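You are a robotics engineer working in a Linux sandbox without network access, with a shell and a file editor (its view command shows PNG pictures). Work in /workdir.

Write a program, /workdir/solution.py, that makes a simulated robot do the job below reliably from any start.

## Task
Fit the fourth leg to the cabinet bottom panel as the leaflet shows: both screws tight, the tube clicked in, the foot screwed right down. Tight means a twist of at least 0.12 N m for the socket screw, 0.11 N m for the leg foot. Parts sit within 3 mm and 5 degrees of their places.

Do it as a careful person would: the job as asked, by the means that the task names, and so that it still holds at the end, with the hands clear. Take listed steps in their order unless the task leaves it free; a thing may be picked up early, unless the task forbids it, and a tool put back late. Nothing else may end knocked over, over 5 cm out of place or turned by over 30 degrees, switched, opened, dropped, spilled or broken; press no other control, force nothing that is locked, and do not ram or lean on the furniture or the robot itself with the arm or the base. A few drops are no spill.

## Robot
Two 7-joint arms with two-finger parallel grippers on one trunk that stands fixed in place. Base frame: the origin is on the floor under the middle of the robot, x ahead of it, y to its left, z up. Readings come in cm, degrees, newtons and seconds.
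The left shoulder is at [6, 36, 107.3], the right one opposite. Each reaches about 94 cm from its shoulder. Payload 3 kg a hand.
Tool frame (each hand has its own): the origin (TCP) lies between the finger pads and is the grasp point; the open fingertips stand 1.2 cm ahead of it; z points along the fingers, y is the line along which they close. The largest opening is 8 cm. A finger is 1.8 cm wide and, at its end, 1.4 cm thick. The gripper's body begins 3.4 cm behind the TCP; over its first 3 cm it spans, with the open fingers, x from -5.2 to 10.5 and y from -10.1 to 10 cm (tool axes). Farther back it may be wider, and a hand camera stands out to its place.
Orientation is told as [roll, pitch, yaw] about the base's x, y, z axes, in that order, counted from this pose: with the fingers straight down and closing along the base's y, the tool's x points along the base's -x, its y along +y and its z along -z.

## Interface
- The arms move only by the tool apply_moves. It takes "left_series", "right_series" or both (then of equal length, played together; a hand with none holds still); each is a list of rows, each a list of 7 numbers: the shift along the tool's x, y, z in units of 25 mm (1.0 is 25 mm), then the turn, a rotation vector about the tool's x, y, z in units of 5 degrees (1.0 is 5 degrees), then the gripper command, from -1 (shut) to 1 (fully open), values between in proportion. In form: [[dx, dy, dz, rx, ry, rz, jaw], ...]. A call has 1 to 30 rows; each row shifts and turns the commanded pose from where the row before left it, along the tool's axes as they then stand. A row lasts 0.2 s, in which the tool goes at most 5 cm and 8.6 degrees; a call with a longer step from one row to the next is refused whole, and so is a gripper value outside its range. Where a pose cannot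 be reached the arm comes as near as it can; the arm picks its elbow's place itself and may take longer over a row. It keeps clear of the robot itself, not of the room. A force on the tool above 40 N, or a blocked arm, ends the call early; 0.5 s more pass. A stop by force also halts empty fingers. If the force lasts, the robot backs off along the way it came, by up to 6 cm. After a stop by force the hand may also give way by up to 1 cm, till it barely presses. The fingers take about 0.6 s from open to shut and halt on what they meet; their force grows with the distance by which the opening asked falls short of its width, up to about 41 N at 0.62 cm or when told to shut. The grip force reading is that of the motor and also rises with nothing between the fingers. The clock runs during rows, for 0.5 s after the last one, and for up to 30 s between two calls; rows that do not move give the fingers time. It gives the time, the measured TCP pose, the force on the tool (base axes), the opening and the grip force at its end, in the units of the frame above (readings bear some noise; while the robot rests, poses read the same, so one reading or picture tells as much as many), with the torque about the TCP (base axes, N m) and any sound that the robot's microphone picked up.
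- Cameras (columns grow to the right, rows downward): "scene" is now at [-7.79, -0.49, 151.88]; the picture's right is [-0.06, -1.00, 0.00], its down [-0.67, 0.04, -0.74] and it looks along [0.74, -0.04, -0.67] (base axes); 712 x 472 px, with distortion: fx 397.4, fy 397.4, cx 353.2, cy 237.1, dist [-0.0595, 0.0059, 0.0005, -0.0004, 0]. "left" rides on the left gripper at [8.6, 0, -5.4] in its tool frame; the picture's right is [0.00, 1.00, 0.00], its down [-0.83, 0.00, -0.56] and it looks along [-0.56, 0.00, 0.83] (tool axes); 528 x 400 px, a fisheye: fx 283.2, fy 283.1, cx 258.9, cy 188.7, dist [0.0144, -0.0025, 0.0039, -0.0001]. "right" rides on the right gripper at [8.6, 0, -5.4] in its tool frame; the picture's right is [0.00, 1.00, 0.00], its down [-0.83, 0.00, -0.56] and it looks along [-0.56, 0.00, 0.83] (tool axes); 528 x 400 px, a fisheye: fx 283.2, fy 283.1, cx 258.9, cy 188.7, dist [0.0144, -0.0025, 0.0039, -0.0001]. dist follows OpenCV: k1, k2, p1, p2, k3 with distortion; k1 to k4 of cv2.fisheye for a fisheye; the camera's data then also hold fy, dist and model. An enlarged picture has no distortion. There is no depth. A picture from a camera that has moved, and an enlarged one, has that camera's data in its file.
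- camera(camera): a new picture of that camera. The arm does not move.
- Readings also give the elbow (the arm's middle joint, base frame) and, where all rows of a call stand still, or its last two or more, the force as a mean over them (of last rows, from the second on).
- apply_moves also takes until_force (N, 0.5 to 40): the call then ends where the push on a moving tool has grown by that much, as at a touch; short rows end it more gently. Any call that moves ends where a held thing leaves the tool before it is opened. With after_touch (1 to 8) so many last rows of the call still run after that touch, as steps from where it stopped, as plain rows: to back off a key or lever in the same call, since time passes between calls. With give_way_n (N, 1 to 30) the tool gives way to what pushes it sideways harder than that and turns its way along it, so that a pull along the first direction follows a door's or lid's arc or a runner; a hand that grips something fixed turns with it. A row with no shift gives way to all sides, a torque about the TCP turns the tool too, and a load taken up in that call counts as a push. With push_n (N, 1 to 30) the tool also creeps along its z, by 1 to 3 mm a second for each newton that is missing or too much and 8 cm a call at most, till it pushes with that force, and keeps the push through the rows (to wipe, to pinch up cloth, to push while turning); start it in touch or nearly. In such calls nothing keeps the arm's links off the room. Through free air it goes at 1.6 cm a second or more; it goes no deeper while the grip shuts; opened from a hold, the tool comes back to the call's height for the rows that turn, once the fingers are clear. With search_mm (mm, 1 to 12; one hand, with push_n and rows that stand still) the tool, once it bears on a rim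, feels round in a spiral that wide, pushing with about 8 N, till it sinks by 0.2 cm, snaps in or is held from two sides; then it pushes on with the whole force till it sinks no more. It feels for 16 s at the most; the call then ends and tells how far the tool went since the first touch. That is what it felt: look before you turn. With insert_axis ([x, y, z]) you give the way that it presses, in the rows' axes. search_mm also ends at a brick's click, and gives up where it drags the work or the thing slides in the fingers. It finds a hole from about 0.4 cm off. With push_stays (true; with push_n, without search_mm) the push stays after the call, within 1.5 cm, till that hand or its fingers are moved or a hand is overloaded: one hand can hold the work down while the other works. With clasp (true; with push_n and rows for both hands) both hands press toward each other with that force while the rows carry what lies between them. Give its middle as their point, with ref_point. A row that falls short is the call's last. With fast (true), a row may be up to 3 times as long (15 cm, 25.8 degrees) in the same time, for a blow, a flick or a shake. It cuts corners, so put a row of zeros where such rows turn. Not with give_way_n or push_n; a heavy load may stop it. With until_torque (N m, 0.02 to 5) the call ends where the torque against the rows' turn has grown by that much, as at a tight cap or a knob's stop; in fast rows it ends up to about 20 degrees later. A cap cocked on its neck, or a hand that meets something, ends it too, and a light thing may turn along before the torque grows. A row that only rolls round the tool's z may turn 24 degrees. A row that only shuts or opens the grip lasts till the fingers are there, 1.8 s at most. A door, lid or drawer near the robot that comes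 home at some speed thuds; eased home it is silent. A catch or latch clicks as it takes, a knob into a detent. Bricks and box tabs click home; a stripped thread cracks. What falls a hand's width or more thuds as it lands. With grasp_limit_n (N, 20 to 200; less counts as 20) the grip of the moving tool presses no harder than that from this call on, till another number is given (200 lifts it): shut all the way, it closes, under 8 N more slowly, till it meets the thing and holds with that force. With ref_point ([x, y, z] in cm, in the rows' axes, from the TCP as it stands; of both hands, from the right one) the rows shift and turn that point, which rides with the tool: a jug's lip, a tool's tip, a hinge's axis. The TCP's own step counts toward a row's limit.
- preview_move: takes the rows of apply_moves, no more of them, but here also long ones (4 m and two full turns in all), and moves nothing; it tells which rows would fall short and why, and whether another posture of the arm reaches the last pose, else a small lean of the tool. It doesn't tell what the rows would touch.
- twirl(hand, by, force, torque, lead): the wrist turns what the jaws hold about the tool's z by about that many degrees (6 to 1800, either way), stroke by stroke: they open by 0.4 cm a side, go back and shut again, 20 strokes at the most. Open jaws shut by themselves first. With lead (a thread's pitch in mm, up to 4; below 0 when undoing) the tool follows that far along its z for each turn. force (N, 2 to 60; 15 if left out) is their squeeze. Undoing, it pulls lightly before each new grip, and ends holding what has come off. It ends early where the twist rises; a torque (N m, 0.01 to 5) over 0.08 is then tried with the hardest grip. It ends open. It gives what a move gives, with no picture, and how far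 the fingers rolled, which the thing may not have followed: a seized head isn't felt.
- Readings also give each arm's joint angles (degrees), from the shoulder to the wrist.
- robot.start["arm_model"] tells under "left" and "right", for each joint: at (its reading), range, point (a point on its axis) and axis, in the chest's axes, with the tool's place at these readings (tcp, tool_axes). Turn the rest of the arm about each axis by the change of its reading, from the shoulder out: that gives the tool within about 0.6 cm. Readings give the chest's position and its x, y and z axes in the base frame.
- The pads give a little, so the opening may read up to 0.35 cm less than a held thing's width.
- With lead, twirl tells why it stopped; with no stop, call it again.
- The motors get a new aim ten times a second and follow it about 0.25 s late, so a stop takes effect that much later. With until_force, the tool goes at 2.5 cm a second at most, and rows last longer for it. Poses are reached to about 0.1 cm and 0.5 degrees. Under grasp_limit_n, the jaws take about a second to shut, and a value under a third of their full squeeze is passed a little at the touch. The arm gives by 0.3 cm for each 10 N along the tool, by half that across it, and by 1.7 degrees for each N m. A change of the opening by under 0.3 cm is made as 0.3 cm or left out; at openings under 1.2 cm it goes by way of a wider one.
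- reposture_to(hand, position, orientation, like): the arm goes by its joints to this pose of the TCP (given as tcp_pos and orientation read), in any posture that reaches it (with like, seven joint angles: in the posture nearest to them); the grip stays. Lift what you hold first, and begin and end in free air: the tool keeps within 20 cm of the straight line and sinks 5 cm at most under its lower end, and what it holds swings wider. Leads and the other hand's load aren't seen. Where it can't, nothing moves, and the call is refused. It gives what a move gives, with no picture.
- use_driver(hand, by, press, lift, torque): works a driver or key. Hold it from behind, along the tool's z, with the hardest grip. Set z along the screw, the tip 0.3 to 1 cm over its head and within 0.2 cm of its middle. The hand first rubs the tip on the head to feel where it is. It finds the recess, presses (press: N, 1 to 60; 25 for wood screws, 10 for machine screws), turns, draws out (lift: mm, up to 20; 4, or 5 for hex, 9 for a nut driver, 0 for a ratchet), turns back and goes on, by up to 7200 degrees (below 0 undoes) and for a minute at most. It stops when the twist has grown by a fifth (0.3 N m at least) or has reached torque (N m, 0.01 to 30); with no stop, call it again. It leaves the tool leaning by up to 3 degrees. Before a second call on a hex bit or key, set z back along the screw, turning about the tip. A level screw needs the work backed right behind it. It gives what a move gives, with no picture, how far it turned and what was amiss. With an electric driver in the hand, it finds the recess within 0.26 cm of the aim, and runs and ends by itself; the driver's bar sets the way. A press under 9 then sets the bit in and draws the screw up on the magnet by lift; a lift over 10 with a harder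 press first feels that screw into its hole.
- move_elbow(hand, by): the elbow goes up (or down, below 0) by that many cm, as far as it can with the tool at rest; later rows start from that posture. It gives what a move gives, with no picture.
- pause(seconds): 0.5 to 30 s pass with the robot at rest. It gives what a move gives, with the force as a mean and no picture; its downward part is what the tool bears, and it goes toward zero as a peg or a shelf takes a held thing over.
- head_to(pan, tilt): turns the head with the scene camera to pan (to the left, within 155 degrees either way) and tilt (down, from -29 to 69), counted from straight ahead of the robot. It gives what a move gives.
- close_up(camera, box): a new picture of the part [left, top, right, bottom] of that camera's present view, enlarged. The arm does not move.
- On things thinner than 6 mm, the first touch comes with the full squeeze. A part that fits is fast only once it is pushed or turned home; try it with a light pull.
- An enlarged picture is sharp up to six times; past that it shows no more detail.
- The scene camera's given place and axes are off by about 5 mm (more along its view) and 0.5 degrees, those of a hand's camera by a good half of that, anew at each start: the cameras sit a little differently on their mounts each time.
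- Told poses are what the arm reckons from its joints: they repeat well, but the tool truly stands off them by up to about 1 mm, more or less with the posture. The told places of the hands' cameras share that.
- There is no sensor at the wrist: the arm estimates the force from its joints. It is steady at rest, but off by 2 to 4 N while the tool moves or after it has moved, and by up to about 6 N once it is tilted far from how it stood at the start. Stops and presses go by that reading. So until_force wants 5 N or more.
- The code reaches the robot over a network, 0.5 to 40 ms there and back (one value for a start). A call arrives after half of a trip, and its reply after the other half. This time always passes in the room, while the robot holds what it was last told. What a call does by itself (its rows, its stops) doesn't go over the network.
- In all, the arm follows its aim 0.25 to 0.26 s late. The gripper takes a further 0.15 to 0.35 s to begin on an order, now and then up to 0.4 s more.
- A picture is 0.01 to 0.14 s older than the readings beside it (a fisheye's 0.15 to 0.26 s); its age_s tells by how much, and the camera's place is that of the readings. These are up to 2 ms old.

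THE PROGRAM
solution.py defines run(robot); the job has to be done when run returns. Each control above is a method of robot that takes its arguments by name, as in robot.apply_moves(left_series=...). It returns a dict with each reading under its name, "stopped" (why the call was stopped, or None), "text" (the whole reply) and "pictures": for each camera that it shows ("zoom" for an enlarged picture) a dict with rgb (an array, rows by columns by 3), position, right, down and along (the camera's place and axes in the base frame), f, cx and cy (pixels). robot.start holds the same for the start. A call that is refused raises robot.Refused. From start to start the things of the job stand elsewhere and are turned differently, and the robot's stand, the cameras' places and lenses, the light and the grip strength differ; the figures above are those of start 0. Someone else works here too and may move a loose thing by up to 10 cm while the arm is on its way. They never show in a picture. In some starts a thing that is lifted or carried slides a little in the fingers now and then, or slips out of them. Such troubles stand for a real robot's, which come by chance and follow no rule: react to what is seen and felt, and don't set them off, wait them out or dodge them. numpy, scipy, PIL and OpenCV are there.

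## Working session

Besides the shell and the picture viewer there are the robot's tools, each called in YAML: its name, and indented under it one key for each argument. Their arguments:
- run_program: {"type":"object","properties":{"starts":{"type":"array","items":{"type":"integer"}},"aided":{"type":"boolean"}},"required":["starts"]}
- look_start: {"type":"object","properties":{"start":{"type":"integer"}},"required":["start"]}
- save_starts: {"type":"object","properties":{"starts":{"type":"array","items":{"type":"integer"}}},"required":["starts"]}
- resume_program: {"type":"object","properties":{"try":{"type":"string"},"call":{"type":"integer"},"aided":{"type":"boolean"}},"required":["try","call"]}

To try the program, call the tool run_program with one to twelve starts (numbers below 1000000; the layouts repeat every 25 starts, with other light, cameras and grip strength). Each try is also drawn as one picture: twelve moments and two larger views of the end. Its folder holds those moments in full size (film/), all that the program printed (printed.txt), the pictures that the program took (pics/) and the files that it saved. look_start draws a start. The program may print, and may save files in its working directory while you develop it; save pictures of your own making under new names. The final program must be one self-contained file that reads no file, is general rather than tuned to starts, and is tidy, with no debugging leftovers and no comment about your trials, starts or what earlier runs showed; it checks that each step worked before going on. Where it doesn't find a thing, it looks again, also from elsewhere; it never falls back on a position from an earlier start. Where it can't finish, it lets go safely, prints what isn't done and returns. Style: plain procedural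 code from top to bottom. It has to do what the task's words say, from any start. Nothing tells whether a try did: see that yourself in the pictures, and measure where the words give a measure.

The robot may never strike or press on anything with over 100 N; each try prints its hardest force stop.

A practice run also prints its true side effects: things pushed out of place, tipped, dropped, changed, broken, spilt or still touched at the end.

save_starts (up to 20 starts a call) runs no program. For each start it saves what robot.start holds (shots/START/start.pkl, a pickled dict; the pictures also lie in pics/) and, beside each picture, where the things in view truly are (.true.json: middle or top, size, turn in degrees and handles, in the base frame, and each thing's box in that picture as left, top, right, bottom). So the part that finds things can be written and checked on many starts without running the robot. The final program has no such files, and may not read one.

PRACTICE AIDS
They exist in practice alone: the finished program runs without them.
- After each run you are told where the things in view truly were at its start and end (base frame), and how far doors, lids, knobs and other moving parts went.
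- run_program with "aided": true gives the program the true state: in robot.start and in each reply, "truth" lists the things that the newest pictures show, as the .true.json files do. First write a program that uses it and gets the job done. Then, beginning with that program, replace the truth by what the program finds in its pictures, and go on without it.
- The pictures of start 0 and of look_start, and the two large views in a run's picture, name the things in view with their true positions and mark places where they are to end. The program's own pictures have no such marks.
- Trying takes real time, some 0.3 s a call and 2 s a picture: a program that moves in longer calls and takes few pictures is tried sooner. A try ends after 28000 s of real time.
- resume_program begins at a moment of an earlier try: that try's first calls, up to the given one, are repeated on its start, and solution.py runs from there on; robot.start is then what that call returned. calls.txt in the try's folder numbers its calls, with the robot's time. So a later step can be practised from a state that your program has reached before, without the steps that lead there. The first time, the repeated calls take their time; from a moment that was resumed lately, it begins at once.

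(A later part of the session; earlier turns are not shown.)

```bash
cd /workdir; cat src/f_job.py
```

```text
# ---------------------------------------------------------------- the job

SCREW_SET = -0.1                              # height of a screw's tip over the panel when it stands in its hole
SCREWS = list(zip(('first screw', 'second screw'), SCREW_HOLES))
PITCH, FOOT_TURN = 0.3, 1437                  # the foot's thread, and the turn from its start to its end
FOOT_TWIST = 0.14                             # in N m, with a margin over what is asked
FOOT_TURNS = []                               # the turns that the foot has been given
DRIVER_GRASP = pointing((-1, 0, 14.6), 0, 62)  # how the right hand holds the driver
PASSING = pointing((0, 0, 0), 35, 50)         # how the right hand is turned when it gives or takes the driver
DRAWN = {}                                    # the right tool's pose, and its grasp, with the driver just out of its block


def find_things():
    survey()
    for name in loose(THINGS):
        ensure_known(name)
    align_head_camera()


def seat_strain(panel):
    """How far the left arm is from its limit when it works upright at the seat."""
    points = apply(panel @ SEAT, [(x, 0, z) for x in (-3.3, 3.3) for z in (2, 24)])
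    return max(stretch('left', pointing(point)) for point in points) - REACH


def sweep(goal):
    """The panel's poses on a straight way to the goal."""
    way = goal[:3, 3] - PLACES['panel'][:3, 3]
    return [shift(*way * share) @ PLACES['panel'] for share in (0.25, 0.5, 0.75, 1)]


def drag_panel(goal):
    """Slide the panel to the goal by a leg, best by one that runs ahead of its middle or behind it."""
    way = unit(apply(inv(PLACES['panel']), goal[:3, 3]))
    options = [(cost + abs(x * way[1] - y * way[0]) / 2, hand, grasp) for x, y in FITTED
               for cost, hand, grasp in grasps(['left'], (x, y, PANEL_TOP + LEG_HEIGHT - 0.6), LEANS[:5])]
    if not drag('panel', options, goal, find=lambda hand, name: None):
        raise Trouble('the left hand cannot take the panel')


def bring_panel():
    """If the seat is out of the left arm's reach, draw the panel nearer. The screwdriver may have to make room."""
    ensure_known('panel')
    if seat_strain(PLACES['panel']) < -1.2:
        return

    def in_the_way(goal, name, pose):
        return min(gaps(apply(pose, thing_skin(name)), SHAPES['panel'], panel).min() for panel in sweep(goal)) < 1.2

    def penalty(goal):
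        if seat_strain(goal) > -2.7 or not on_table(outline(SHAPES['panel'], goal), -4).all():
            return np.inf
        crowding = max(12 - outline(SHAPES['panel'], goal)[:, 1].min(), 0) * (distance(goal, PLACES['panel']) > 4)
        return crowding + sum((6 if name == 'screwdriver' else np.inf) for name, pose in PLACES.items()
                              if name != 'panel' and in_the_way(goal, name, pose))

    options = [(norm(way), shift(*way) @ PLACES['panel']) for way in grid((-24, 3), (-12, 13), 1.0)]
    _, goal = next(best_first(options, penalty), (0, None))
    if goal is None:
        raise Trouble('there is no room to bring the panel within reach')
    here = PLACES.get('screwdriver')
    if here is not None and in_the_way(goal, 'screwdriver', here):
        def extra_cost(spot):
            needed = -16 < middle(SHAPES['screwdriver'], spot)[1] < goal[1, 3]
            if spot[0, 3] > 74 or in_the_way(goal, 'screwdriver', spot):
                return np.inf
            return distance(spot, here) / 20 + 10 * needed

        carry('screwdriver', lambda: free_spots('screwdriver', (0, -45, 45, -90, 90), extra_cost))
    drag_panel(goal)
    sight_seat()


def join_panel(name, part_count):
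    """From now on the thing is a part of the panel."""
    DONE.append(name)
    PLACES.pop(name, None)
    SHAPES['panel'] = SHAPES['panel'][:2 + 4 * len(FITTED)] + leg(*SEAT[:3, 3])[:part_count]


def seat_socket():
    def goals():
        return [(0, seat()), (0, seat() @ turn(Z, 180))]

    ensure_known('panel')
    if not holds('left', 'socket'):
        fetch('socket', from_above('socket', (0, 12, -12, 24, -24)), goals())
    sight_seat()
    measure_load()
    _, pose = go_over('left', goals(), PEG + 1.5)
    settle('left', shift(z=PEG + 0.25) @ pose)
    move('left', shift(z=-0.8) @ pose, step=0.2, until_force=14)
    if tool('left')[2, 3] > pose[2, 3] + PEG / 2:
        feel_for_hole('left', 14, 4)
    if tool('left')[2, 3] > pose[2, 3] + 0.3:
        move('left', shift(z=3) @ tool('left'))
        raise Trouble('the pegs of the socket did not go in')
    release('left')
    join_panel('socket', 2)


def has_screw_head():
    return abs(width('left') - GRIPS['screw'][1]) < 0.22


def take_screw(stand):
    """Take a screw out of its block. Gives False if there is none left in it."""
    options = [(cost + 12 * grasp[0, 1] ** 2, hand, grasp) for cost, hand, grasp in from_above('screw')]
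    for _ in range(2):
        if not holder('screw block'):
            ensure_known('screw block')
            PLACES['screw'] = PLACES['screw block'] @ shift(*stand)
            try:
                if take('screw', options, find=sight_screw):
                    return True
            except BlockEmpty:
                return False
            finally:
                PLACES.pop('screw', None)
        carry('screw block', spots_for_screw_block)
    raise Trouble('the left hand cannot take a screw')


def stand_fallen_screw(stand):
    """Pinch a fallen screw aslant and stand it in its block again. If it is hemmed in, it is first laid in the open."""
    aslant = pinches(['left'], [(0, 0.58, 0)], [0], (-43, -38))
    ensure_known('screw block')
    for _ in range(3):
        if not holder('screw'):
            find_fallen_screw()
            if take('screw', aslant, find=sight_fallen_screw):
                break
        lay_out('screw', aslant, shift(z=0.5) @ STANCES['screw'][0])
    else:
        raise Trouble('the left hand cannot take the fallen screw')
    measure_load()
    lower_into(any_turn(sight_stand(stand)), 1.1, 5, 0.4)
    release('left')


def feel_screw(goal):
    """Feel whether a screw stands at the goal. One that has sunk in past the start of its thread is drawn up onto it."""
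    pose = pointing(apply(goal, GRIP_HEIGHT['screw'] * Z), present_posture('left')[3])
    for depth in (0, 0.62):
        set_opening('left', 2.2)
        move('left', shift(z=-depth) @ pose, step=0.3, until_force=8)
        set_opening('left', 0, grasp_limit_n=20)
        if found := has_screw_head():
            break
    if found and depth:
        move('left', shift(z=0.3) @ pose, step=0.08, until_force=5)
    set_opening('left', 2.2)
    move('left', shift(z=6) @ pose, step=2)
    return found


def set_screws():
    """Stand both screws in their holes with the fingers."""
    for (screw, hole), stand in zip(SCREWS, SCREW_STANDS):
        if screw in DONE:
            continue
        ensure_known('panel')
        if not holds_from_above('screw'):
            if holder('screw') or not take_screw(stand):
                stand_fallen_screw(stand)
                if not take_screw(stand):
                    raise Trouble('the screw did not stay in its block')
        if not has_screw_head():
            empty_hands()
            raise Trouble('the screw was not held by its head')
        sight_seat()
        measure_load()
        goal = seat() @ shift(*hole) @ shift(z=SCREW_SET)
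        try:
            lower_into(any_turn(goal), PLATE - SCREW_SET + 0.3, 5, 0.28)
            lose('left')
        except Slip:
            # A screw that slips out right over its hole may be in it all the same.
            if distance(tool('left'), goal) > 4:
                raise
        if not feel_screw(goal):
            raise Trouble(f'the {screw} does not stand in its hole')
        LET_GO['screw'].pop()
        DONE.append(screw)
        SHAPES['panel'].append(rod('any', 1.1, PANEL_TOP, PANEL_TOP + SCREW_SET + SCREW_LENGTH, *apply(SEAT, hole)[:2]))


def put_back(name):
    if name in HOMES:
        if not holder(name):
            ensure_known(name)
        carry(name, lambda: spots_near(name, HOMES[name]))
        del HOMES[name]


def put_panel_back():
    """The panel may swing about the leg by which it is slid, so it is looked at afterwards."""
    if 'panel' in HOMES:
        ensure_known('panel')
        home = min((HOMES['panel'], HOMES['panel'] @ turn(Z, 180)), key=lambda home: turn_between(home, PLACES['panel']))
        drag_panel(home)
        survey()
        ensure_known('panel')
        if distance(PLACES['panel'], home) > 1.5 or abs(wrap(turn_between(PLACES['panel'], home), 180)) > 5:
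            raise Trouble('the panel is not back in its place')
        del HOMES['panel']


def draw_driver():
    ensure_known('tool block')
    sight_tool_block()
    options = [(abs(yaw) / 5, 'right', turn(Z, yaw) @ DRIVER_GRASP) for yaw in range(-10, 21, 5)]
    if not take('driver', options, find=check_driver, rise=0):
        raise Trouble('the right hand cannot take the driver')
    HELD['right'] = 'driver', inv(DRIVER_GRASP)
    DRAWN.update(tool=shift(z=9) @ tool('right'), grasp=DRIVER_GRASP)
    move('right', DRAWN['tool'], step=1.5)


def take_driver():
    """Get the driver into the right hand, from the side. Gives True if it has come straight out of its block."""
    if holds('right', 'driver') and angle_between(HELD['right'][1][:3, 2], DRIVER_GRASP[2, :3]) < 8:
        return False
    flat = False
    if not holder('driver'):
        ensure_known('driver')
        if upright('driver'):
            draw_driver()
            return True
        inspect('driver')
        handle = outline(SHAPES['driver'][-1:], PLACES['driver'])
        flat = np.ptp(ground_heights(handle, 'driver')) == 0 and room(apply(PLACES['driver'], thing_skin('driver')), ['driver']) > -0.3
    take_anyhow('driver', [(0, 'right', DRIVER_GRASP)], STANCES['driver'][1], flat)
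    return False


def fetch_driver():
    """The left hand takes the driver from behind, out of the right one."""
    drawn = take_driver()
    giving, taking = hand_over('right', [(PASSING, PASSING @ HELD['right'][1] @ pointing((0, 0, 19.8), 180))])
    measure_load()
    if drawn:
        DRAWN['grasp'] = inv(taking @ HELD['left'][1]) @ giving


def drive_screws():
    if not holds_from_above('driver'):
        fetch_driver()
    for screw, hole in SCREWS:
        if f'{screw} tight' not in DONE:
            ensure_known('panel')
            sight_seat()
            measure_load()
            head = seat() @ shift(*hole) @ shift(z=SCREW_SET + SCREW_LENGTH)
            _, pose = go_over('left', any_turn(shift(z=0.55) @ head), 2)
            settle('left', pose)
            reply = command('use_driver', hand='left', by=3600, press=15, lift=4)
            tip = (tool('left') @ HELD['left'][1])[2, 3]
            move('left', shift(z=4) @ tool('left'), step=1)
            if 'twist' not in (reply['stopped'] or '') or tip > head[2, 3] - 0.7:
                raise Trouble(f'the {screw} was not driven home: {reply["stopped"]}')
            DONE.append(f'{screw} tight')


def return_driver():
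    """Hand the driver back as it was handed over, and lower it into its hole."""
    if 'driver' not in HOMES:
        return
    if holds_from_above('driver'):
        measure_load()
        hand_over('left', [(PASSING @ inv(HELD['left'][1] @ DRAWN['grasp']), PASSING)])
    elif not holder('driver'):
        ensure_known('driver')
        if upright('driver'):
            del HOMES['driver']
            return
    take_driver()
    drawn = DRAWN['tool']
    go('right', drawn)
    settle('right', shift(z=-2) @ drawn)
    if move('right', shift(z=-4) @ drawn, step=0.3, until_force=7):
        feel_for_hole('right', 9, 10)
    move('right', shift(z=drawn[2, 3] - 9.3 - tool('right')[2, 3]) @ tool('right'), step=0.5, until_force=12)
    if tool('right')[2, 3] > drawn[2, 3] - 7.5:
        move('right', drawn, step=1)
        raise Trouble('the driver does not go into its block')
    release('right')
    PLACES['driver'] = HOMES.pop('driver')
    park('right')


def stand_tube_down():
    """The left hand has the tube by the wrong end. It stands it where the right hand can take it from the side."""
    def extra_cost(goal):
        near = room(around(goal[:3, 3] + [-3, -4, 0], [6, 6, 2]))
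        return norm(goal[:2, 3] - (64, -4)) / 10 + 3 * (3 - near) if abs(goal[1, 3]) < 24 else np.inf

    set_down('left', free_spots('tube', range(0, 360, 45), extra_cost, STANCES['tube'][1] @ turn(Y, 180)))


def fetch_tube():
    """Get the tube into the left hand, by its countersunk end."""
    # The left hand will come to the free end, so the camera may be on that side only where it leans well away.
    options = [option for option in side_grasps(['right'], -2.3, (110, 100, 120, 90, 80, 70))
               if option[2][2, 0] < 0 or option[2][2, 2] > 0.1]
    if holds('left', 'tube') and HELD['left'][1][2, 2] > 0.9:
        stand_tube_down()
    elif not holder('tube'):
        ensure_known('tube')
        face_tube()
    if not holder('tube') and upright('tube'):
        return fetch('tube', from_above('tube'))
    standing = not holder('tube') and PLACES['tube'][2, 2] < -0.5
    take_anyhow('tube', options, STANCES['tube'][1] @ DOWN if standing else STANCES['tube'][0])
    pass_to_left()


def press_home():
    """Press what the left hand grips straight down with 30 N. Gives True if it is heard to snap in."""
    rows = rows_along('left', [shift(z=-0.1 * row) @ tool('left') for row in range(1, 21)])
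    return 'snap' in follow('left', rows, until_force=max(30 - READINGS['left_force'][2], 10)).get('heard', '')


def click_tube():
    ensure_known('panel')
    if not holds_from_above('tube'):
        fetch_tube()
    sight_seat()
    measure_load()
    lower_into(any_turn(seat() @ shift(z=PLATE + TUBE_LENGTH / 2 + 0.4)), BOSS - PLATE, 10, 0.6, feel=True)
    if not press_home():
        move('left', shift(z=5) @ tool('left'), step=0.5)
        HELD['left'] = 'tube', HELD['left'][1] @ turn(Y, 180)
        raise Trouble('the tube did not click in')
    release('left')
    join_panel('tube', 3)


def fetch_foot():
    """Get the foot into the left hand. One that lies on its face is turned over by the right hand."""
    if not holder('foot'):
        ensure_known('foot')
        inspect('foot')
    if (HELD[holder('foot')][1] if holder('foot') else DOWN @ PLACES['foot'])[2, 2] < 0.4:
        return fetch('foot', from_above('foot'))
    take_anyhow('foot', stud_grasps(['right'], (-58,)), STANCES['foot'][-1])
    pass_to_left()


def set_foot():
    """Stand the foot on the start of its thread."""
    ensure_known('panel')
    if not holds_from_above('foot'):
        fetch_foot()
    sight_seat()
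    measure_load()
    lower_into(any_turn(seat() @ shift(z=LEG_HEIGHT - FOOT_HEIGHT + FOOT_TURN * PITCH / 360)), 0.9, 6, 0.25)
    del HELD['left']
    set_opening('left', 6.2)
    join_panel('foot', 4)


def come_to_foot():
    """Bring the open fingers about the foot, with the tool on the leg's axis. Gives the tool's pose."""
    height = LEG_HEIGHT - FOOT_HEIGHT + GRIP_HEIGHT['foot'] + max(FOOT_TURN - sum(FOOT_TURNS), 0) * PITCH / 360
    if norm(tool('left')[:3, 3] - apply(seat(), height * Z)) > 1:
        OPENING['left'] = GRIPS['foot'][0]
        sight_seat()
        go_to_any('left', view_poses(apply(seat(), height * Z), (0, 0, 6), leans=(0,)))
    unwind = np.clip(-90 - READINGS['left_joint angles'][6], 0, 90)
    pose = pointing(apply(seat(), height * Z), present_posture('left')[3] + unwind)
    settle('left', pose)
    return pose


def twist_foot(pose, angle):
    """Turn the foot slowly by a small angle and let go. Gives the twist that the wrist lost in letting go."""
    move('left', pose @ turn(Z, -angle))
    set_opening('left', 0, grasp_limit_n=20)
    if not width_fits('left', 'foot'):
        raise Trouble('the left hand did not get hold of the foot')
    gripped = tool('left')
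    poses = [pose @ turn(Z, -rest) for rest in np.linspace(angle, 0, 11)[1:]]
    held = follow('left', rows_along('left', poses + [pose] * 2), until_torque=0.35)['left_moment'][2]
    FOOT_TURNS.append(turn_vector(inv(gripped) @ tool('left'))[2])
    return held - set_opening('left', 5.9)['left_moment'][2]


def screw_foot():
    """Twirl the foot most of the way. Then go on in small steps, as a knock at the end would twist the tube out."""
    ensure_known('panel')
    come_to_foot()
    for _ in range(4):
        if (rest := FOOT_TURN - 55 - sum(FOOT_TURNS)) > 10:
            reply = command('twirl', hand='left', by=min(rest, 800), force=20, lead=10 * PITCH)
            FOOT_TURNS.append(reply['fingers rolled'])
    set_opening('left', 5.9)
    pose = come_to_foot()
    twists, tight = [0.0], False
    while len(twists) < 40 and not tight:
        twists.append(twist_foot(pose, np.clip(abs(FOOT_TURN - sum(FOOT_TURNS)) / 2, 2.5, 14)))
        # The readings scatter, so those before the thread's end have to be the higher to count.
        tight = np.mean(twists[-2:]) > FOOT_TWIST + 0.012 * np.clip(FOOT_TURN - 3 - sum(FOOT_TURNS), 0, 15)
    set_opening('left', GRIPS['foot'][0])
    move('left', shift(z=6) @ pose)
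    if not tight or sum(FOOT_TURNS) < FOOT_TURN - 120:
        raise Trouble('the foot is not screwed right down')


def empty_hands():
    """Put down what the hands hold, wherever there is room."""
    for hand, (name, in_hand) in list(HELD.items()):
        here = tool(hand) @ in_hand
        stances = {'screw': [shift(z=3) @ DOWN @ in_hand], 'tube': STANCES['tube'] + [STANCES['tube'][1] @ DOWN],
                   'driver': [STANCES['driver'][1] if hand == 'right' else shift(z=1) @ turn(Y, 60)]}.get(name, STANCES[name])
        set_down(hand, [goal for stance in stances
                        for goal in free_spots(name, range(-180, 180, 45), lambda goal: distance(goal, here) / 20, stance)])


def recover():
    """After trouble: see what the hands still hold, get them clear, and check where everything is."""
    for hand in SIDE:
        if hand in HELD and not width_fits(hand, HELD[hand][0]):
            lose(hand)
        if tool(hand)[2, 3] < TABLE + 20:
            move(hand, shift(z=5) @ tool(hand), step=1)
    if not HELD or repeats() > 1:
        survey()
    if repeats() == 2 and any(name in GRIP_HEIGHT for name, _ in HELD.values()):
        empty_hands()


def attempt(step):
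    """Do a step; after trouble, try it again from what is then seen. Gives True if it is done."""
    TROUBLES.clear()
    for number in range(20):
        try:
            if number:
                recover()
            step()
            return True
        except Slip as slip:
            print('Trouble:', slip)
            TROUBLES.clear()
        except Trouble as trouble:
            print('Trouble:', trouble)
            TROUBLES.append(str(trouble))
        if repeats() == 4:
            break
    return False


# Each step: what it is called, what does it, and whether the later work depends on it.
STEPS = [
    ('find the things', find_things, True),
    ('bring the panel within reach', bring_panel, True),
    ('measure the seat', calibrate_hand_camera, True),
    ('seat the socket', seat_socket, True),
    ('stand the screws in their holes', set_screws, True),
    ('put the screw block back', lambda: put_back('screw block'), False),
    ('drive the screws', drive_screws, True),
    ('put the driver back', return_driver, False),
    ('click the tube in', click_tube, True),
    ('stand the foot on its thread', set_foot, True),
    ('screw the foot down', screw_foot, True),
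    ('put the parts block back', lambda: put_back('parts block'), False),
    ('put the panel back', put_panel_back, False),
    ('put the screwdriver back', lambda: put_back('screwdriver'), False),
]


def start(robot):
    READINGS.update(robot.start, robot=robot)
    for hand in SIDE:
        LENSES[hand] = robot.start['pictures'][hand]
        MOUNTS[hand] = inv(tool(hand)) @ camera_pose(LENSES[hand])
    command('head_to', pan=0, tilt=42)
    LENSES['scene'] = command('camera', camera='scene')['pictures']['scene']


def run(robot):
    start(robot)
    undone, stuck = [], False
    for name, step, needed in STEPS:
        if (stuck and needed) or not attempt(step):
            undone.append(name)
            stuck = stuck or needed
            if step is not drive_screws:
                attempt(empty_hands)
    for hand in SIDE:
        attempt(lambda: park(hand))
    print('Not done: ' + '; '.join(undone) if undone else 'The leg is fitted.')
```

```bash
cd /workdir; cat src/b_vision.py
```

```text
# ---------------------------------------------------------------- pictures

def camera_pose(picture):
    pose = shift(*picture['position'])
    pose[:3, :3] = Rotation.from_matrix(np.transpose([picture[key] for key in ('right', 'down', 'along')])).as_matrix()
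    return pose


def project(view, points):
    local = (np.asarray(points) - view['pose'][:3, 3]) @ view['pose'][:3, :3]
    return local[..., :2] / np.maximum(local[..., 2:], 0.5) * view['f'] + view['centre']


def back_project(view, pixels, height):
    """The points at that height which show at the pixels."""
    flat = (np.atleast_2d(pixels) - view['centre']) / view['f']
    rays = np.c_[flat, np.ones(len(flat))] @ view['pose'][:3, :3].T
    eye = view['pose'][:3, 3]
    return eye + rays * ((height - eye[2]) / np.minimum(rays[:, 2:], -1e-3))


def in_picture(view, points, border=0):
    pixels = project(view, points)
    return np.all((pixels >= border) & (pixels < np.array(view['light'].shape[::-1]) - 1 - border), axis=-1)


def make_view(picture):
    """An enlarged picture with its camera: grey values, and logarithms of brightness and of two colour ratios."""
    rgb = cv2.GaussianBlur(picture['rgb'].astype(np.float32), (0, 0), 1.0)
    colour = np.log(rgb + 4)
    return dict(pose=camera_pose(picture), f=picture['f'], centre=np.array([picture['cx'], picture['cy']]),
                grey=rgb.mean(2), hidden=np.zeros(rgb.shape[:2], bool),
                light=colour.mean(2), warm=colour[..., 0] - colour[..., 2], red=colour[..., 0] - colour[..., 1])


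def sample(image, pixels):
    pixels = np.asarray(pixels, np.float32)
    flat = pixels.reshape(-1, pixels.shape[-2], 2)
    values = cv2.remap(np.asarray(image, np.float32), flat, None, cv2.INTER_LINEAR, borderMode=cv2.BORDER_REPLICATE)
    return values.reshape(pixels.shape[:-1])


def pixels_per_cm(view, point):
    return view['f'] / ((point - view['pose'][:3, 3]) @ view['pose'][:3, 2])


def above(values, level, softness):
    return np.clip((values - level) / softness, -1, 1)


def colour_evidence(view, panel):
    """For each colour, how much each pixel speaks for it (1) or against it (-1).

    Colours are judged against the blue table top, which takes out the light's strength and cast.
    Where the white panel, whose mask is given, fills much of the picture, the table's colour is inferred from it.
    """
    if panel.mean() > 0.4:
        ground, offsets = panel, (0.85, 0.32, 0.155)
    else:
        smooth = cv2.blur(view['warm'], (7, 7))
        lit = (view['light'] > np.median(view['light'][~panel]) - 0.7) & ~view['hidden']
        ground, offsets = lit & (smooth < np.percentile(smooth[lit], 4) + 0.08), (0, 0, 0)
    light, warm, red = (view[key] - np.median(view[key][ground]) + offset for key, offset in zip(('light', 'warm', 'red'), offsets))
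    table = np.minimum(-above(cv2.blur(warm, (3, 3)), 0.115, 0.05), above(light, -1.3, 0.2))
    plain = np.minimum(-table, np.maximum(-above(warm, 0.52, 0.1), -above(light, -1.3, 0.2)))
    tinted = above(warm, 0.58, 0.1)
    wood = np.minimum(tinted, -above(red, 0.56, 0.06))
    evidence = {
        'white': np.minimum(plain, above(light, 0.42, 0.1)),
        'grey': np.minimum.reduce([plain, -above(light, 0.5, 0.1), np.maximum(above(light, -0.45, 0.15), 0.6)]),
        'black': np.minimum(plain, -above(light, -0.15, 0.15)),
        'wood': np.minimum(wood, 0.7 - 0.3 * above(light, 0.1, 0.15)),
        'lit wood': np.minimum(wood, 0.5 + 0.5 * above(light, 0.1, 0.15)),
        'orange': np.minimum.reduce([tinted, above(red, 0.5, 0.05), -above(red, 1.0, 0.1)]),
        'red': above(red, 1.0, 0.15),
        'steel': np.minimum(-tinted, above(light, -0.3, 0.2)),
    }
    # Another thing may stand in front, so only bare table speaks fully against a colour.
    evidence = {key: np.maximum(value, -0.65 - 0.35 * table) for key, value in evidence.items()}
    evidence.update(any=-0.3 * table, table=table)
    return {key: value * ~view['hidden'] for key, value in evidence.items()}


def paint(view, parts, pose):
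    """The picture region that the parts cover, and for each of its pixels the number of the part."""
    outlines = [project(view, apply(pose, part['outline'])) for part in parts]
    size = view['light'].shape[::-1]
    low = np.clip(np.min([points.min(0) for points in outlines], 0), 0, np.subtract(size, 1)).astype(int)
    high = np.clip(np.max([points.max(0) for points in outlines], 0) + 2, low + 1, size).astype(int)
    labels = np.zeros((high - low)[::-1], np.uint8)
    eye = (view['pose'][:3, 3] - pose[:3, 3]) @ pose[:3, 2]
    for index in np.argsort([-abs(part['middle'][2] - eye) for part in parts]):
        hull = cv2.convexHull(np.round(np.clip(outlines[index] - low, -3e4, 3e4) * 16).astype(np.int32))
        cv2.fillConvexPoly(labels, hull, int(index) + 1, shift=4)
    return (slice(low[1], high[1]), slice(low[0], high[0])), labels


def agreement(view, evidence, parts, pose):
    """The evidence summed over the shape's picture, and the area that this picture has."""
    region, labels = paint(view, parts, pose)
    total = area = 0.0
    for number, part in enumerate(parts, 1):
        mask = (labels == number).view(np.uint8)
        count = cv2.countNonZero(mask)
        total += count * cv2.mean(evidence[part['colour']][region], mask)[0]
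        area += count * (part['colour'] != 'any')
    return total, max(area, 1.0)


def silhouette(view, parts, pose, margin=0):
    region, labels = paint(view, parts, pose)
    mask = np.zeros(view['light'].shape, np.uint8)
    mask[region] = labels > 0
    return cv2.dilate(mask, np.ones((2 * margin + 1,) * 2, np.uint8)) > 0


def refine(view, evidence, parts, posed, steps, tolerance=0.02, stiffness=0.0):
    """Fit the shape, whose pose is posed(values). Gives the pose and the share of it that agrees."""
    steps = np.array(steps, float)
    area = agreement(view, evidence, parts, posed(0 * steps))[1]

    def misfit(values):
        return stiffness * values @ values - agreement(view, evidence, parts, posed(values * steps))[0] / area

    values = 0 * steps
    for size in (1.0, 0.3):
        simplex = values + size * np.vstack([0 * steps, np.eye(len(steps))])
        values = minimize(misfit, values, method='Nelder-Mead', options=dict(
            initial_simplex=simplex, xatol=tolerance, fatol=1.0, maxfev=60 * len(steps))).x
    total, area = agreement(view, evidence, parts, posed(values * steps))
    return posed(values * steps), total / area


def slid(pose):
    """The poses that a thing takes when it is shifted and turned on a level top."""
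    return lambda values: shift(*values[:2]) @ about(pose[:3, 3], turn(Z, values[2])) @ pose


def refine_standing(view, evidence, name, pose):
    extent = np.ptp(outline(SHAPES[name], pose), axis=0)[:2].max()
    step = min(0.8, extent / 8)
    return refine(view, evidence, SHAPES[name], slid(pose), (step, step, 125 * step / extent), tolerance=0.05)


def search(view, evidence, name, rests):
    """Try the thing in all headings, for each stance at its spots, and refine the best tries."""
    parts = [part for part in SHAPES[name] if part['colour'] != 'any']
    main = max(parts, key=lambda part: len(part['inner']))
    limit = np.array(view['light'].shape[::-1]) - 1

    def votes(part, pose, spots):
        pixels = project(view, spots[:, None] + apply(pose, part['inner']))
        inside = np.all((pixels >= 0) & (pixels <= limit), axis=-1)
        pixels = np.clip(pixels, 0, limit).astype(int)
        return evidence[part['colour']][pixels[..., 1], pixels[..., 0]] * inside

    fits = []
    for stance, spots in rests:
        spots = spots[np.mean(votes(main, stance, spots) > 0, axis=1) > 0.15]
        tries = []
        for yaw in range(0, 360, 12) if len(spots) else ():
            pose = turn(Z, yaw) @ stance
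            scores = np.hstack([votes(part, pose, spots) for part in parts]).mean(1)
            tries += [shift(*spot) @ pose for spot in spots[np.argsort(-scores)[:4]]]
        chosen = []
        for pose in sorted(tries, key=lambda pose: -agreement(view, evidence, SHAPES[name], pose)[0]):
            if len(chosen) < 4 and all(distance(pose, other) > 3 or turn_between(pose, other) > 40 for other in chosen):
                chosen.append(pose)
        fits += [refine_standing(view, evidence, name, pose) for pose in chosen]
    return max(fits, default=(None, -1.0), key=lambda fit: agreement(view, evidence, SHAPES[name], fit[0])[0])


def explain(view, evidence, name, pose):
    """Take the pixels that a thing accounts for out of the evidence for other things."""
    parts = SHAPES[name][2:] if name == 'panel' else SHAPES[name]
    for colour in {part['colour'] for part in parts}:
        mask = silhouette(view, [part for part in parts if part['colour'] == colour], pose, 2)
        for key in ('wood', 'lit wood') if 'wood' in colour else ('grey', 'black', 'orange'):
            evidence[key][mask] = np.minimum(evidence[key][mask], -0.2)


def rim_points(view, parts, pose):
    """Points on the shape's visible outline, in its own frame, and the outward way at each in the picture."""
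    points, normals = [], []
    for part in parts:
        pixels = project(view, apply(pose, part['outline']))
        ring = cv2.convexHull(pixels.astype(np.float32), returnPoints=False).ravel()
        for start, end in zip(ring, np.roll(ring, -1)):
            edge = pixels[end] - pixels[start]
            count = int(norm(edge) / 6 + 0.7)
            for share in (np.arange(count) + 0.5) / max(count, 1):
                points.append(part['outline'][start] * (1 - share) + part['outline'][end] * share)
                normals.append(unit([edge[1], -edge[0]]))
    if not points:
        return points, normals
    points, normals = np.array(points), np.array(normals)
    covered = silhouette(view, parts, pose) | view['hidden']
    beside = project(view, apply(pose, points)) + 3 * normals
    visible = in_picture(view, apply(pose, points), 8) & (sample(covered, beside) < 0.5)
    return points[visible], normals[visible]


def fit_outline(view, parts, posed, spreads, reaches):
    """Fit a shape's outline to the edges of something dark on a light ground.

    The pose is posed(values), and the values are expected within their spreads. One more value is the
    width by which all edges seem to lie too far out. Gives the pose and the share of the outline that is on an edge.
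    """
    spreads = np.r_[spreads, 0.03]
    values = np.zeros(len(spreads))
    scale = pixels_per_cm(view, middle(parts, posed(values)))
    for reach in reaches:
        points, normals = rim_points(view, parts, posed(values))
        if len(points) < 12:
            return posed(values), 0.0
        pixels = project(view, apply(posed(values), points))
        offsets = np.arange(-int(reach * scale) - 2, int(reach * scale) + 3)
        slopes = np.gradient(sample(view['grey'], pixels[:, None] + offsets[:, None] * normals[:, None]), axis=1)
        peaks = np.maximum(slopes - 0.7 * slopes.max(1, keepdims=True), 0)
        peaks *= np.abs(offsets - offsets[slopes.argmax(1), None]) < 5
        edges = pixels + normals * (peaks @ offsets / (peaks.sum(1) + 1e-6))[:, None]
        strong = slopes.max(1) > max(0.25 * np.percentile(slopes.max(1), 80), 1.0)

        def misses(values):
            return np.sum((project(view, apply(posed(values), points)) - edges) * normals, axis=1)[strong] / scale + values[-1]

        def residuals(values):
            bounded = np.arctan(misses(values) / (0.15 * reach)) * 0.15 * reach
            return np.r_[bounded / (0.004 * np.sqrt(len(points))), values / spreads]

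        values = least_squares(residuals, values, x_scale=spreads).x
    return posed(values), np.sum(np.abs(misses(values)) < 0.04) / len(points)


def find_tip(view, pose):
    """Lay the outline of the driver's bit on its faint edges. Gives the tip's place and the mean contrast."""
    points, normals = rim_points(view, BIT, pose)
    shifts = grid((-1.6, 1.6), (-1.6, 1.6), 0.02) * pixels_per_cm(view, pose[:3, 3])
    spots = project(view, apply(pose, points)) + shifts[:, None]
    contrast = sample(view['light'], spots + 3 * normals) - sample(view['light'], spots - 3 * normals)
    contrast = np.clip(contrast, -0.1, 0.1).mean(1)
    return back_project(view, project(view, pose[:3, 3]) + shifts[contrast.argmax()], pose[2, 3])[0], contrast.max()


def fit_tube_end(view, end, rings):
    """Lay the tube's flanks and the rings (radius, depth) of one end on the picture's edges. Gives their mean contrast."""
    eye = apply(inv(end), view['pose'][:3, 3])
    facing = np.arctan2(eye[1], eye[0])
    points, ways = [], []
    for (radius, depth), angle in itertools.product(rings, np.radians(np.arange(0, 360, 6))):
        if not depth or np.cos(angle) < -0.3:
            points.append([radius * np.cos(facing + angle), radius * np.sin(facing + angle), -depth])
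            ways.append([-np.sin(facing + angle), np.cos(facing + angle), 0])
    for side, depth in itertools.product((-1, 1), np.arange(0.3, 2.3, 0.07)):
        angle = facing + side * np.arccos(min(1.7 / norm(eye[:2]), 1))
        points.append([1.7 * np.cos(angle), 1.7 * np.sin(angle), -depth])
        ways.append(Z)
    along = project(view, apply(end, np.add(points, 0.01 * np.array(ways)))) - project(view, apply(end, points))
    normals = along[:, ::-1] * [1, -1] / norm(along, axis=1, keepdims=True)
    scale = pixels_per_cm(view, end[:3, 3])

    def contrast(images, pixels, reach):
        light, warm = (sample(image, pixels + reach * normals) - sample(image, pixels - reach * normals) for image in images)
        return np.tanh(np.hypot(light, 2 * warm) / 0.15).mean(-1)

    def pixels(values):
        return project(view, apply(shift(*view['pose'][:3, :3] @ values[:3]) @ end @ turn([*values[3:], 0], 10), points))

    values, best = np.zeros(5), 0.0
    for reach in (0.06, 0.035, 0.02):
        images = [cv2.GaussianBlur(view[key], (0, 0), 0.6 * reach * scale) for key in ('light', 'warm')]
        if not best:
            shifts = grid((-1.3, 1.3), (-1.3, 1.3), 0.04)
            values[:2] = shifts[contrast(images, pixels(values) + scale * shifts[:, None], reach * scale).argmax()]
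        simplex = values + reach * np.vstack([np.zeros(5), np.diag([1, 1, 6, 3, 3])])
        fit = minimize(lambda values: -contrast(images, pixels(values), reach * scale), values,
                       method='Nelder-Mead', options=dict(initial_simplex=simplex, xatol=0.003, fatol=1.0))
        values, best = fit.x, -fit.fun
    return best


def round_spots(view, point):
    """The middles and diameters of the round dark spots on the light, level top that the point lies on."""
    size = int(1.8 * pixels_per_cm(view, point)) | 1
    white = cv2.morphologyEx(view['grey'], cv2.MORPH_CLOSE, np.ones((size, size), np.uint8))
    dark = (view['grey'] < 0.65 * white) & (white > 0.4 * white.max()) & ~view['hidden']
    spots = []
    for contour in cv2.findContours(dark.astype(np.uint8), cv2.RETR_LIST, cv2.CHAIN_APPROX_NONE)[0]:
        rim = back_project(view, contour[:, 0], point[2])
        moments = cv2.moments(rim[:, :2].astype(np.float32))
        diameter = 2 * np.sqrt(moments['m00'] / np.pi)
        if 0.35 < diameter < 1.35:
            centre = np.array([moments['m10'] / moments['m00'], moments['m01'] / moments['m00'], point[2]])
            if norm(rim - centre, axis=1).max() < 0.65 * diameter:
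                spots.append((centre, diameter))
    return spots


def find_holes(view, expected):
    """The seat's pose and the pixels of its four holes, or None. The pose is headed like the expected one."""
    spots = round_spots(view, expected[:3, 3])
    pegs, pilots = ([centre for centre, diameter in spots if (diameter > 0.8) == wide] for wide in (True, False))
    for pair, ends in itertools.product(itertools.permutations(pegs, 2), itertools.permutations(pilots, 2)):
        holes = np.array(pair + ends)
        seat = shift(*holes.mean(0)) @ turn(Z, heading(ends[1] - ends[0]))
        if turn_between(seat, expected) < 90 and np.abs(apply(seat, PEG_HOLES + SCREW_HOLES) - holes).max() < 0.25:
            return seat, project(view, holes)
    return None


# ---------------------------------------------------------------- what is where

PLACES = {}                                   # pose of each loose thing that no hand holds
HELD = {}                                     # hand: name of the thing and its pose in the tool frame
LET_GO = {name: [] for name in SHAPES}        # for each thing, the points where it has left a hand
HOMES = {}                                    # where the things belong that have to go back
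DONE = []                                     # the finished parts of the job
TROUBLES = []                                 # what has gone wrong in the present step, since the last slip
EDGES = {}                                    # the table top's near, right and left edge
BACK_EDGE = 101.0                             # the leaflet stands behind this
SEARCH_ORDER = [['panel'], ['driver'], ['tool block'], ['parts block'], ['screw block'],
                ['socket'], ['screwdriver'], ['foot', 'tube']]
THINGS = sum(SEARCH_ORDER, [])


def seat():
    return PLACES['panel'] @ SEAT


def upright(name):
    return PLACES[name][2, 2] > 0.7


def on_table(points, margin):
    x, y = np.asarray(points)[..., 0], np.asarray(points)[..., 1]
    return ((x > EDGES['near'] + margin) & (x < BACK_EDGE)
            & (y > EDGES['right'] + margin) & (y < EDGES['left'] - margin))


def table_evidence(view):
    """Colour evidence without the floor, the walls and the leaflet."""
    panel = np.zeros_like(view['hidden'])
    if 'panel' in PLACES:
        panel = silhouette(view, SHAPES['panel'][1:2], PLACES['panel']) & ~silhouette(view, SHAPES['panel'][2:], PLACES['panel'])
    evidence = colour_evidence(view, panel & ~view['hidden'])
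    rows, columns = np.indices(view['light'].shape)
    ground = back_project(view, np.c_[columns.ravel(), rows.ravel()], TABLE)
    if not EDGES:
        bare = cv2.erode(evidence['table'], np.ones((5, 5))).ravel() > 0.5
        (near, right, _), (_, left, _) = np.percentile(ground[bare], (0.1, 99.9), axis=0)
        EDGES.update(near=near, right=right, left=left)
    outside = ~on_table(ground, -1.0).reshape(rows.shape)
    for key in ('white', 'grey', 'black', 'wood', 'lit wood', 'orange'):
        evidence[key][outside] = np.minimum(evidence[key][outside], -0.2)
    return evidence


def ground_heights(points, name):
    """For each point, the height over the table of the top that the thing would lie on there."""
    heights = np.zeros(len(points))
    for support, height in (('panel', PANEL_TOP), ('parts block', 3 * bool(LET_GO[name]))):
        if support in PLACES and support != name:
            heights[gaps(points * [1, 1, 0] + TABLE * Z, SHAPES[support][:1], PLACES[support]) <= 0.01] = height
    return heights


def possible_rests(name, near, radius):
    """The stances in which the thing could be, each with the spots where it could be so."""
    spots = grid((EDGES['near'], BACK_EDGE), (EDGES['right'], EDGES['left']), 1.4)
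    spots = np.c_[spots, np.full(len(spots), TABLE)]
    if name == 'tool block' and 'driver' in PLACES and upright('driver'):
        near, radius = PLACES['driver'][:3, 3], 3.5
    if near is not None:
        spots = spots[norm(spots[:, :2] - near[:2], axis=1) < radius]
    grounds = spots + np.outer(ground_heights(spots, name), Z) if name in ('foot', 'tube') or LET_GO[name] else spots
    rests = [(stance, grounds) for stance in STANCES[name]]
    if name == 'driver':
        in_block = norm(spots - PLACES['tool block'][:3, 3], axis=1) < 3 if 'tool block' in PLACES else slice(None)
        return [(STANCES[name][0], spots[in_block])] + rests[1:] * bool(LET_GO[name])
    if name == 'socket' and 'parts block' in PLACES:
        off_block = gaps(spots, SHAPES['parts block'], PLACES['parts block'])
        in_holes = [(LEVEL, spots[off_block < 1] + 3 * Z)]
        if not LET_GO[name]:
            return in_holes + [(STANCES[name][0], spots[off_block > 4])]
        if 'panel' in PLACES:
            in_holes.append((LEVEL, grounds[norm(grounds - seat()[:3, 3], axis=1) < 1.5]))
        return in_holes + rests
    return rests


def seek(view, evidence, names, near=None, radius=np.inf):
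    """Search for things that may be taken for each other. Gives the poses that explain the picture best."""
    results = []
    for order in itertools.permutations(names):
        rest = {key: value.copy() for key, value in evidence.items()}
        found, total = {}, 0.0
        for name in order:
            pose, share = search(view, rest, name, possible_rests(name, near, radius))
            if share > 0.25:
                found[name] = pose
                total += agreement(view, rest, SHAPES[name], pose)[0]
                explain(view, rest, name, pose)
        results.append((total, found))
    return max(results, key=lambda result: result[0])[1]


def steel_evidence(view, scale):
    """How much each pixel speaks for a loose screw.

    That is the neutral colour on the table and the blocks, the grey on the panel, and the light on the socket's plate.
    """
    evidence, light = table_evidence(view), view['light']
    steel = np.maximum.reduce([evidence[key] for key in ('white', 'grey', 'black')])
    steel[silhouette(view, SHAPES['panel'][:1], PLACES['panel'], int(0.2 * scale))] = 0
    top = silhouette(view, [slab('any', 36.5, 27.5, PANEL_TOP, PANEL_TOP)], PLACES['panel'])
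    if top.any():
        shade = np.percentile(light[top], 85) - light[top]
        steel[top] = np.minimum(above(shade, 0.4, 0.1), -above(shade, 1.12, 0.1))
    plate = silhouette(view, [slab('any', 8.4, 4.4, PLATE, PLATE, 0.8)], seat())
    sheen = cv2.morphologyEx(light, cv2.MORPH_TOPHAT, np.ones((int(1.6 * scale),) * 2, np.uint8))
    steel[plate] = above(sheen[plate], 0.35, 0.1)
    for operation, size in ((cv2.MORPH_OPEN, 0.22), (cv2.MORPH_CLOSE, 0.4), (cv2.MORPH_OPEN, 0.3)):
        steel = cv2.morphologyEx(steel, operation, cv2.getStructuringElement(cv2.MORPH_ELLIPSE, (int(size * scale) | 1,) * 2))
    return steel * ~view['hidden']


def spot_screw(view, point):
    """The pose of the likeliest fallen screw in a picture about the point, and a score of its likeness."""
    scale = pixels_per_cm(view, point)
    steel = steel_evidence(view, scale)
    blobs = dict(view, grey=cv2.GaussianBlur(-50 * steel, (0, 0), 0.04 * scale))
    known = view['hidden'].copy()
    for name, pose in PLACES.items():
        rods = [part for part in SHAPES[name] if part['corner'] == part['half'][0]]
        if rods and name != 'screw':
            known |= silhouette(view, rods, pose, int(0.4 * scale))
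    fits = []
    for contour in cv2.findContours((steel > 0.2).astype(np.uint8), cv2.RETR_LIST, cv2.CHAIN_APPROX_NONE)[0]:
        for height in (3, PANEL_TOP + PLATE, PANEL_TOP, 0):
            rim = back_project(view, contour[:, 0], TABLE + height + 0.4) - 0.4 * Z
            spot = rim.mean(0)
            if room(np.array([spot - 0.1 * Z]), ['screw']) < 0:
                break
        radius = cv2.minEnclosingCircle(rim[:, :2].astype(np.float32))[1]
        whole = in_picture(view, rim + 0.4 * Z, 3).all() and sample(known, contour[:, 0]).mean() < 0.6
        if whole and 0.35 < radius < 1.0 and height in (0, PANEL_TOP) and room(np.array([spot + 1.5 * Z]), ['screw']) > 1.4:
            # Of a screw that stands on its head, no more than a small blob shows.
            if on_table(spot, 1) and norm(spot[:2] - point[:2]) < 12:
                fits.append((shift(*spot) @ STANCES['screw'][1], 0.23))
        if whole and 0.7 < radius < 1.9:
            axis = heading(np.linalg.svd(rim - spot, full_matrices=False)[2][0])
            for angle in (axis, axis + 180):
                pose = shift(*spot) @ turn(Z, angle) @ STANCES['screw'][0]
                pose, edged = fit_outline(blobs, SHAPES['screw'], slid(pose), (0.3, 0.3, 15), (0.4, 0.25))
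                if height == PANEL_TOP:
                    pose, edged = fit_outline(view, SHAPES['screw'], slid(pose), (0.3, 0.3, 15), (0.2, 0.1))
                fits.append((pose, edged * np.divide(*agreement(view, {'steel': steel / 2 + 0.5}, SHAPES['screw'], pose))))
    return max(fits, key=lambda fit: fit[1], default=(None, 0))
```

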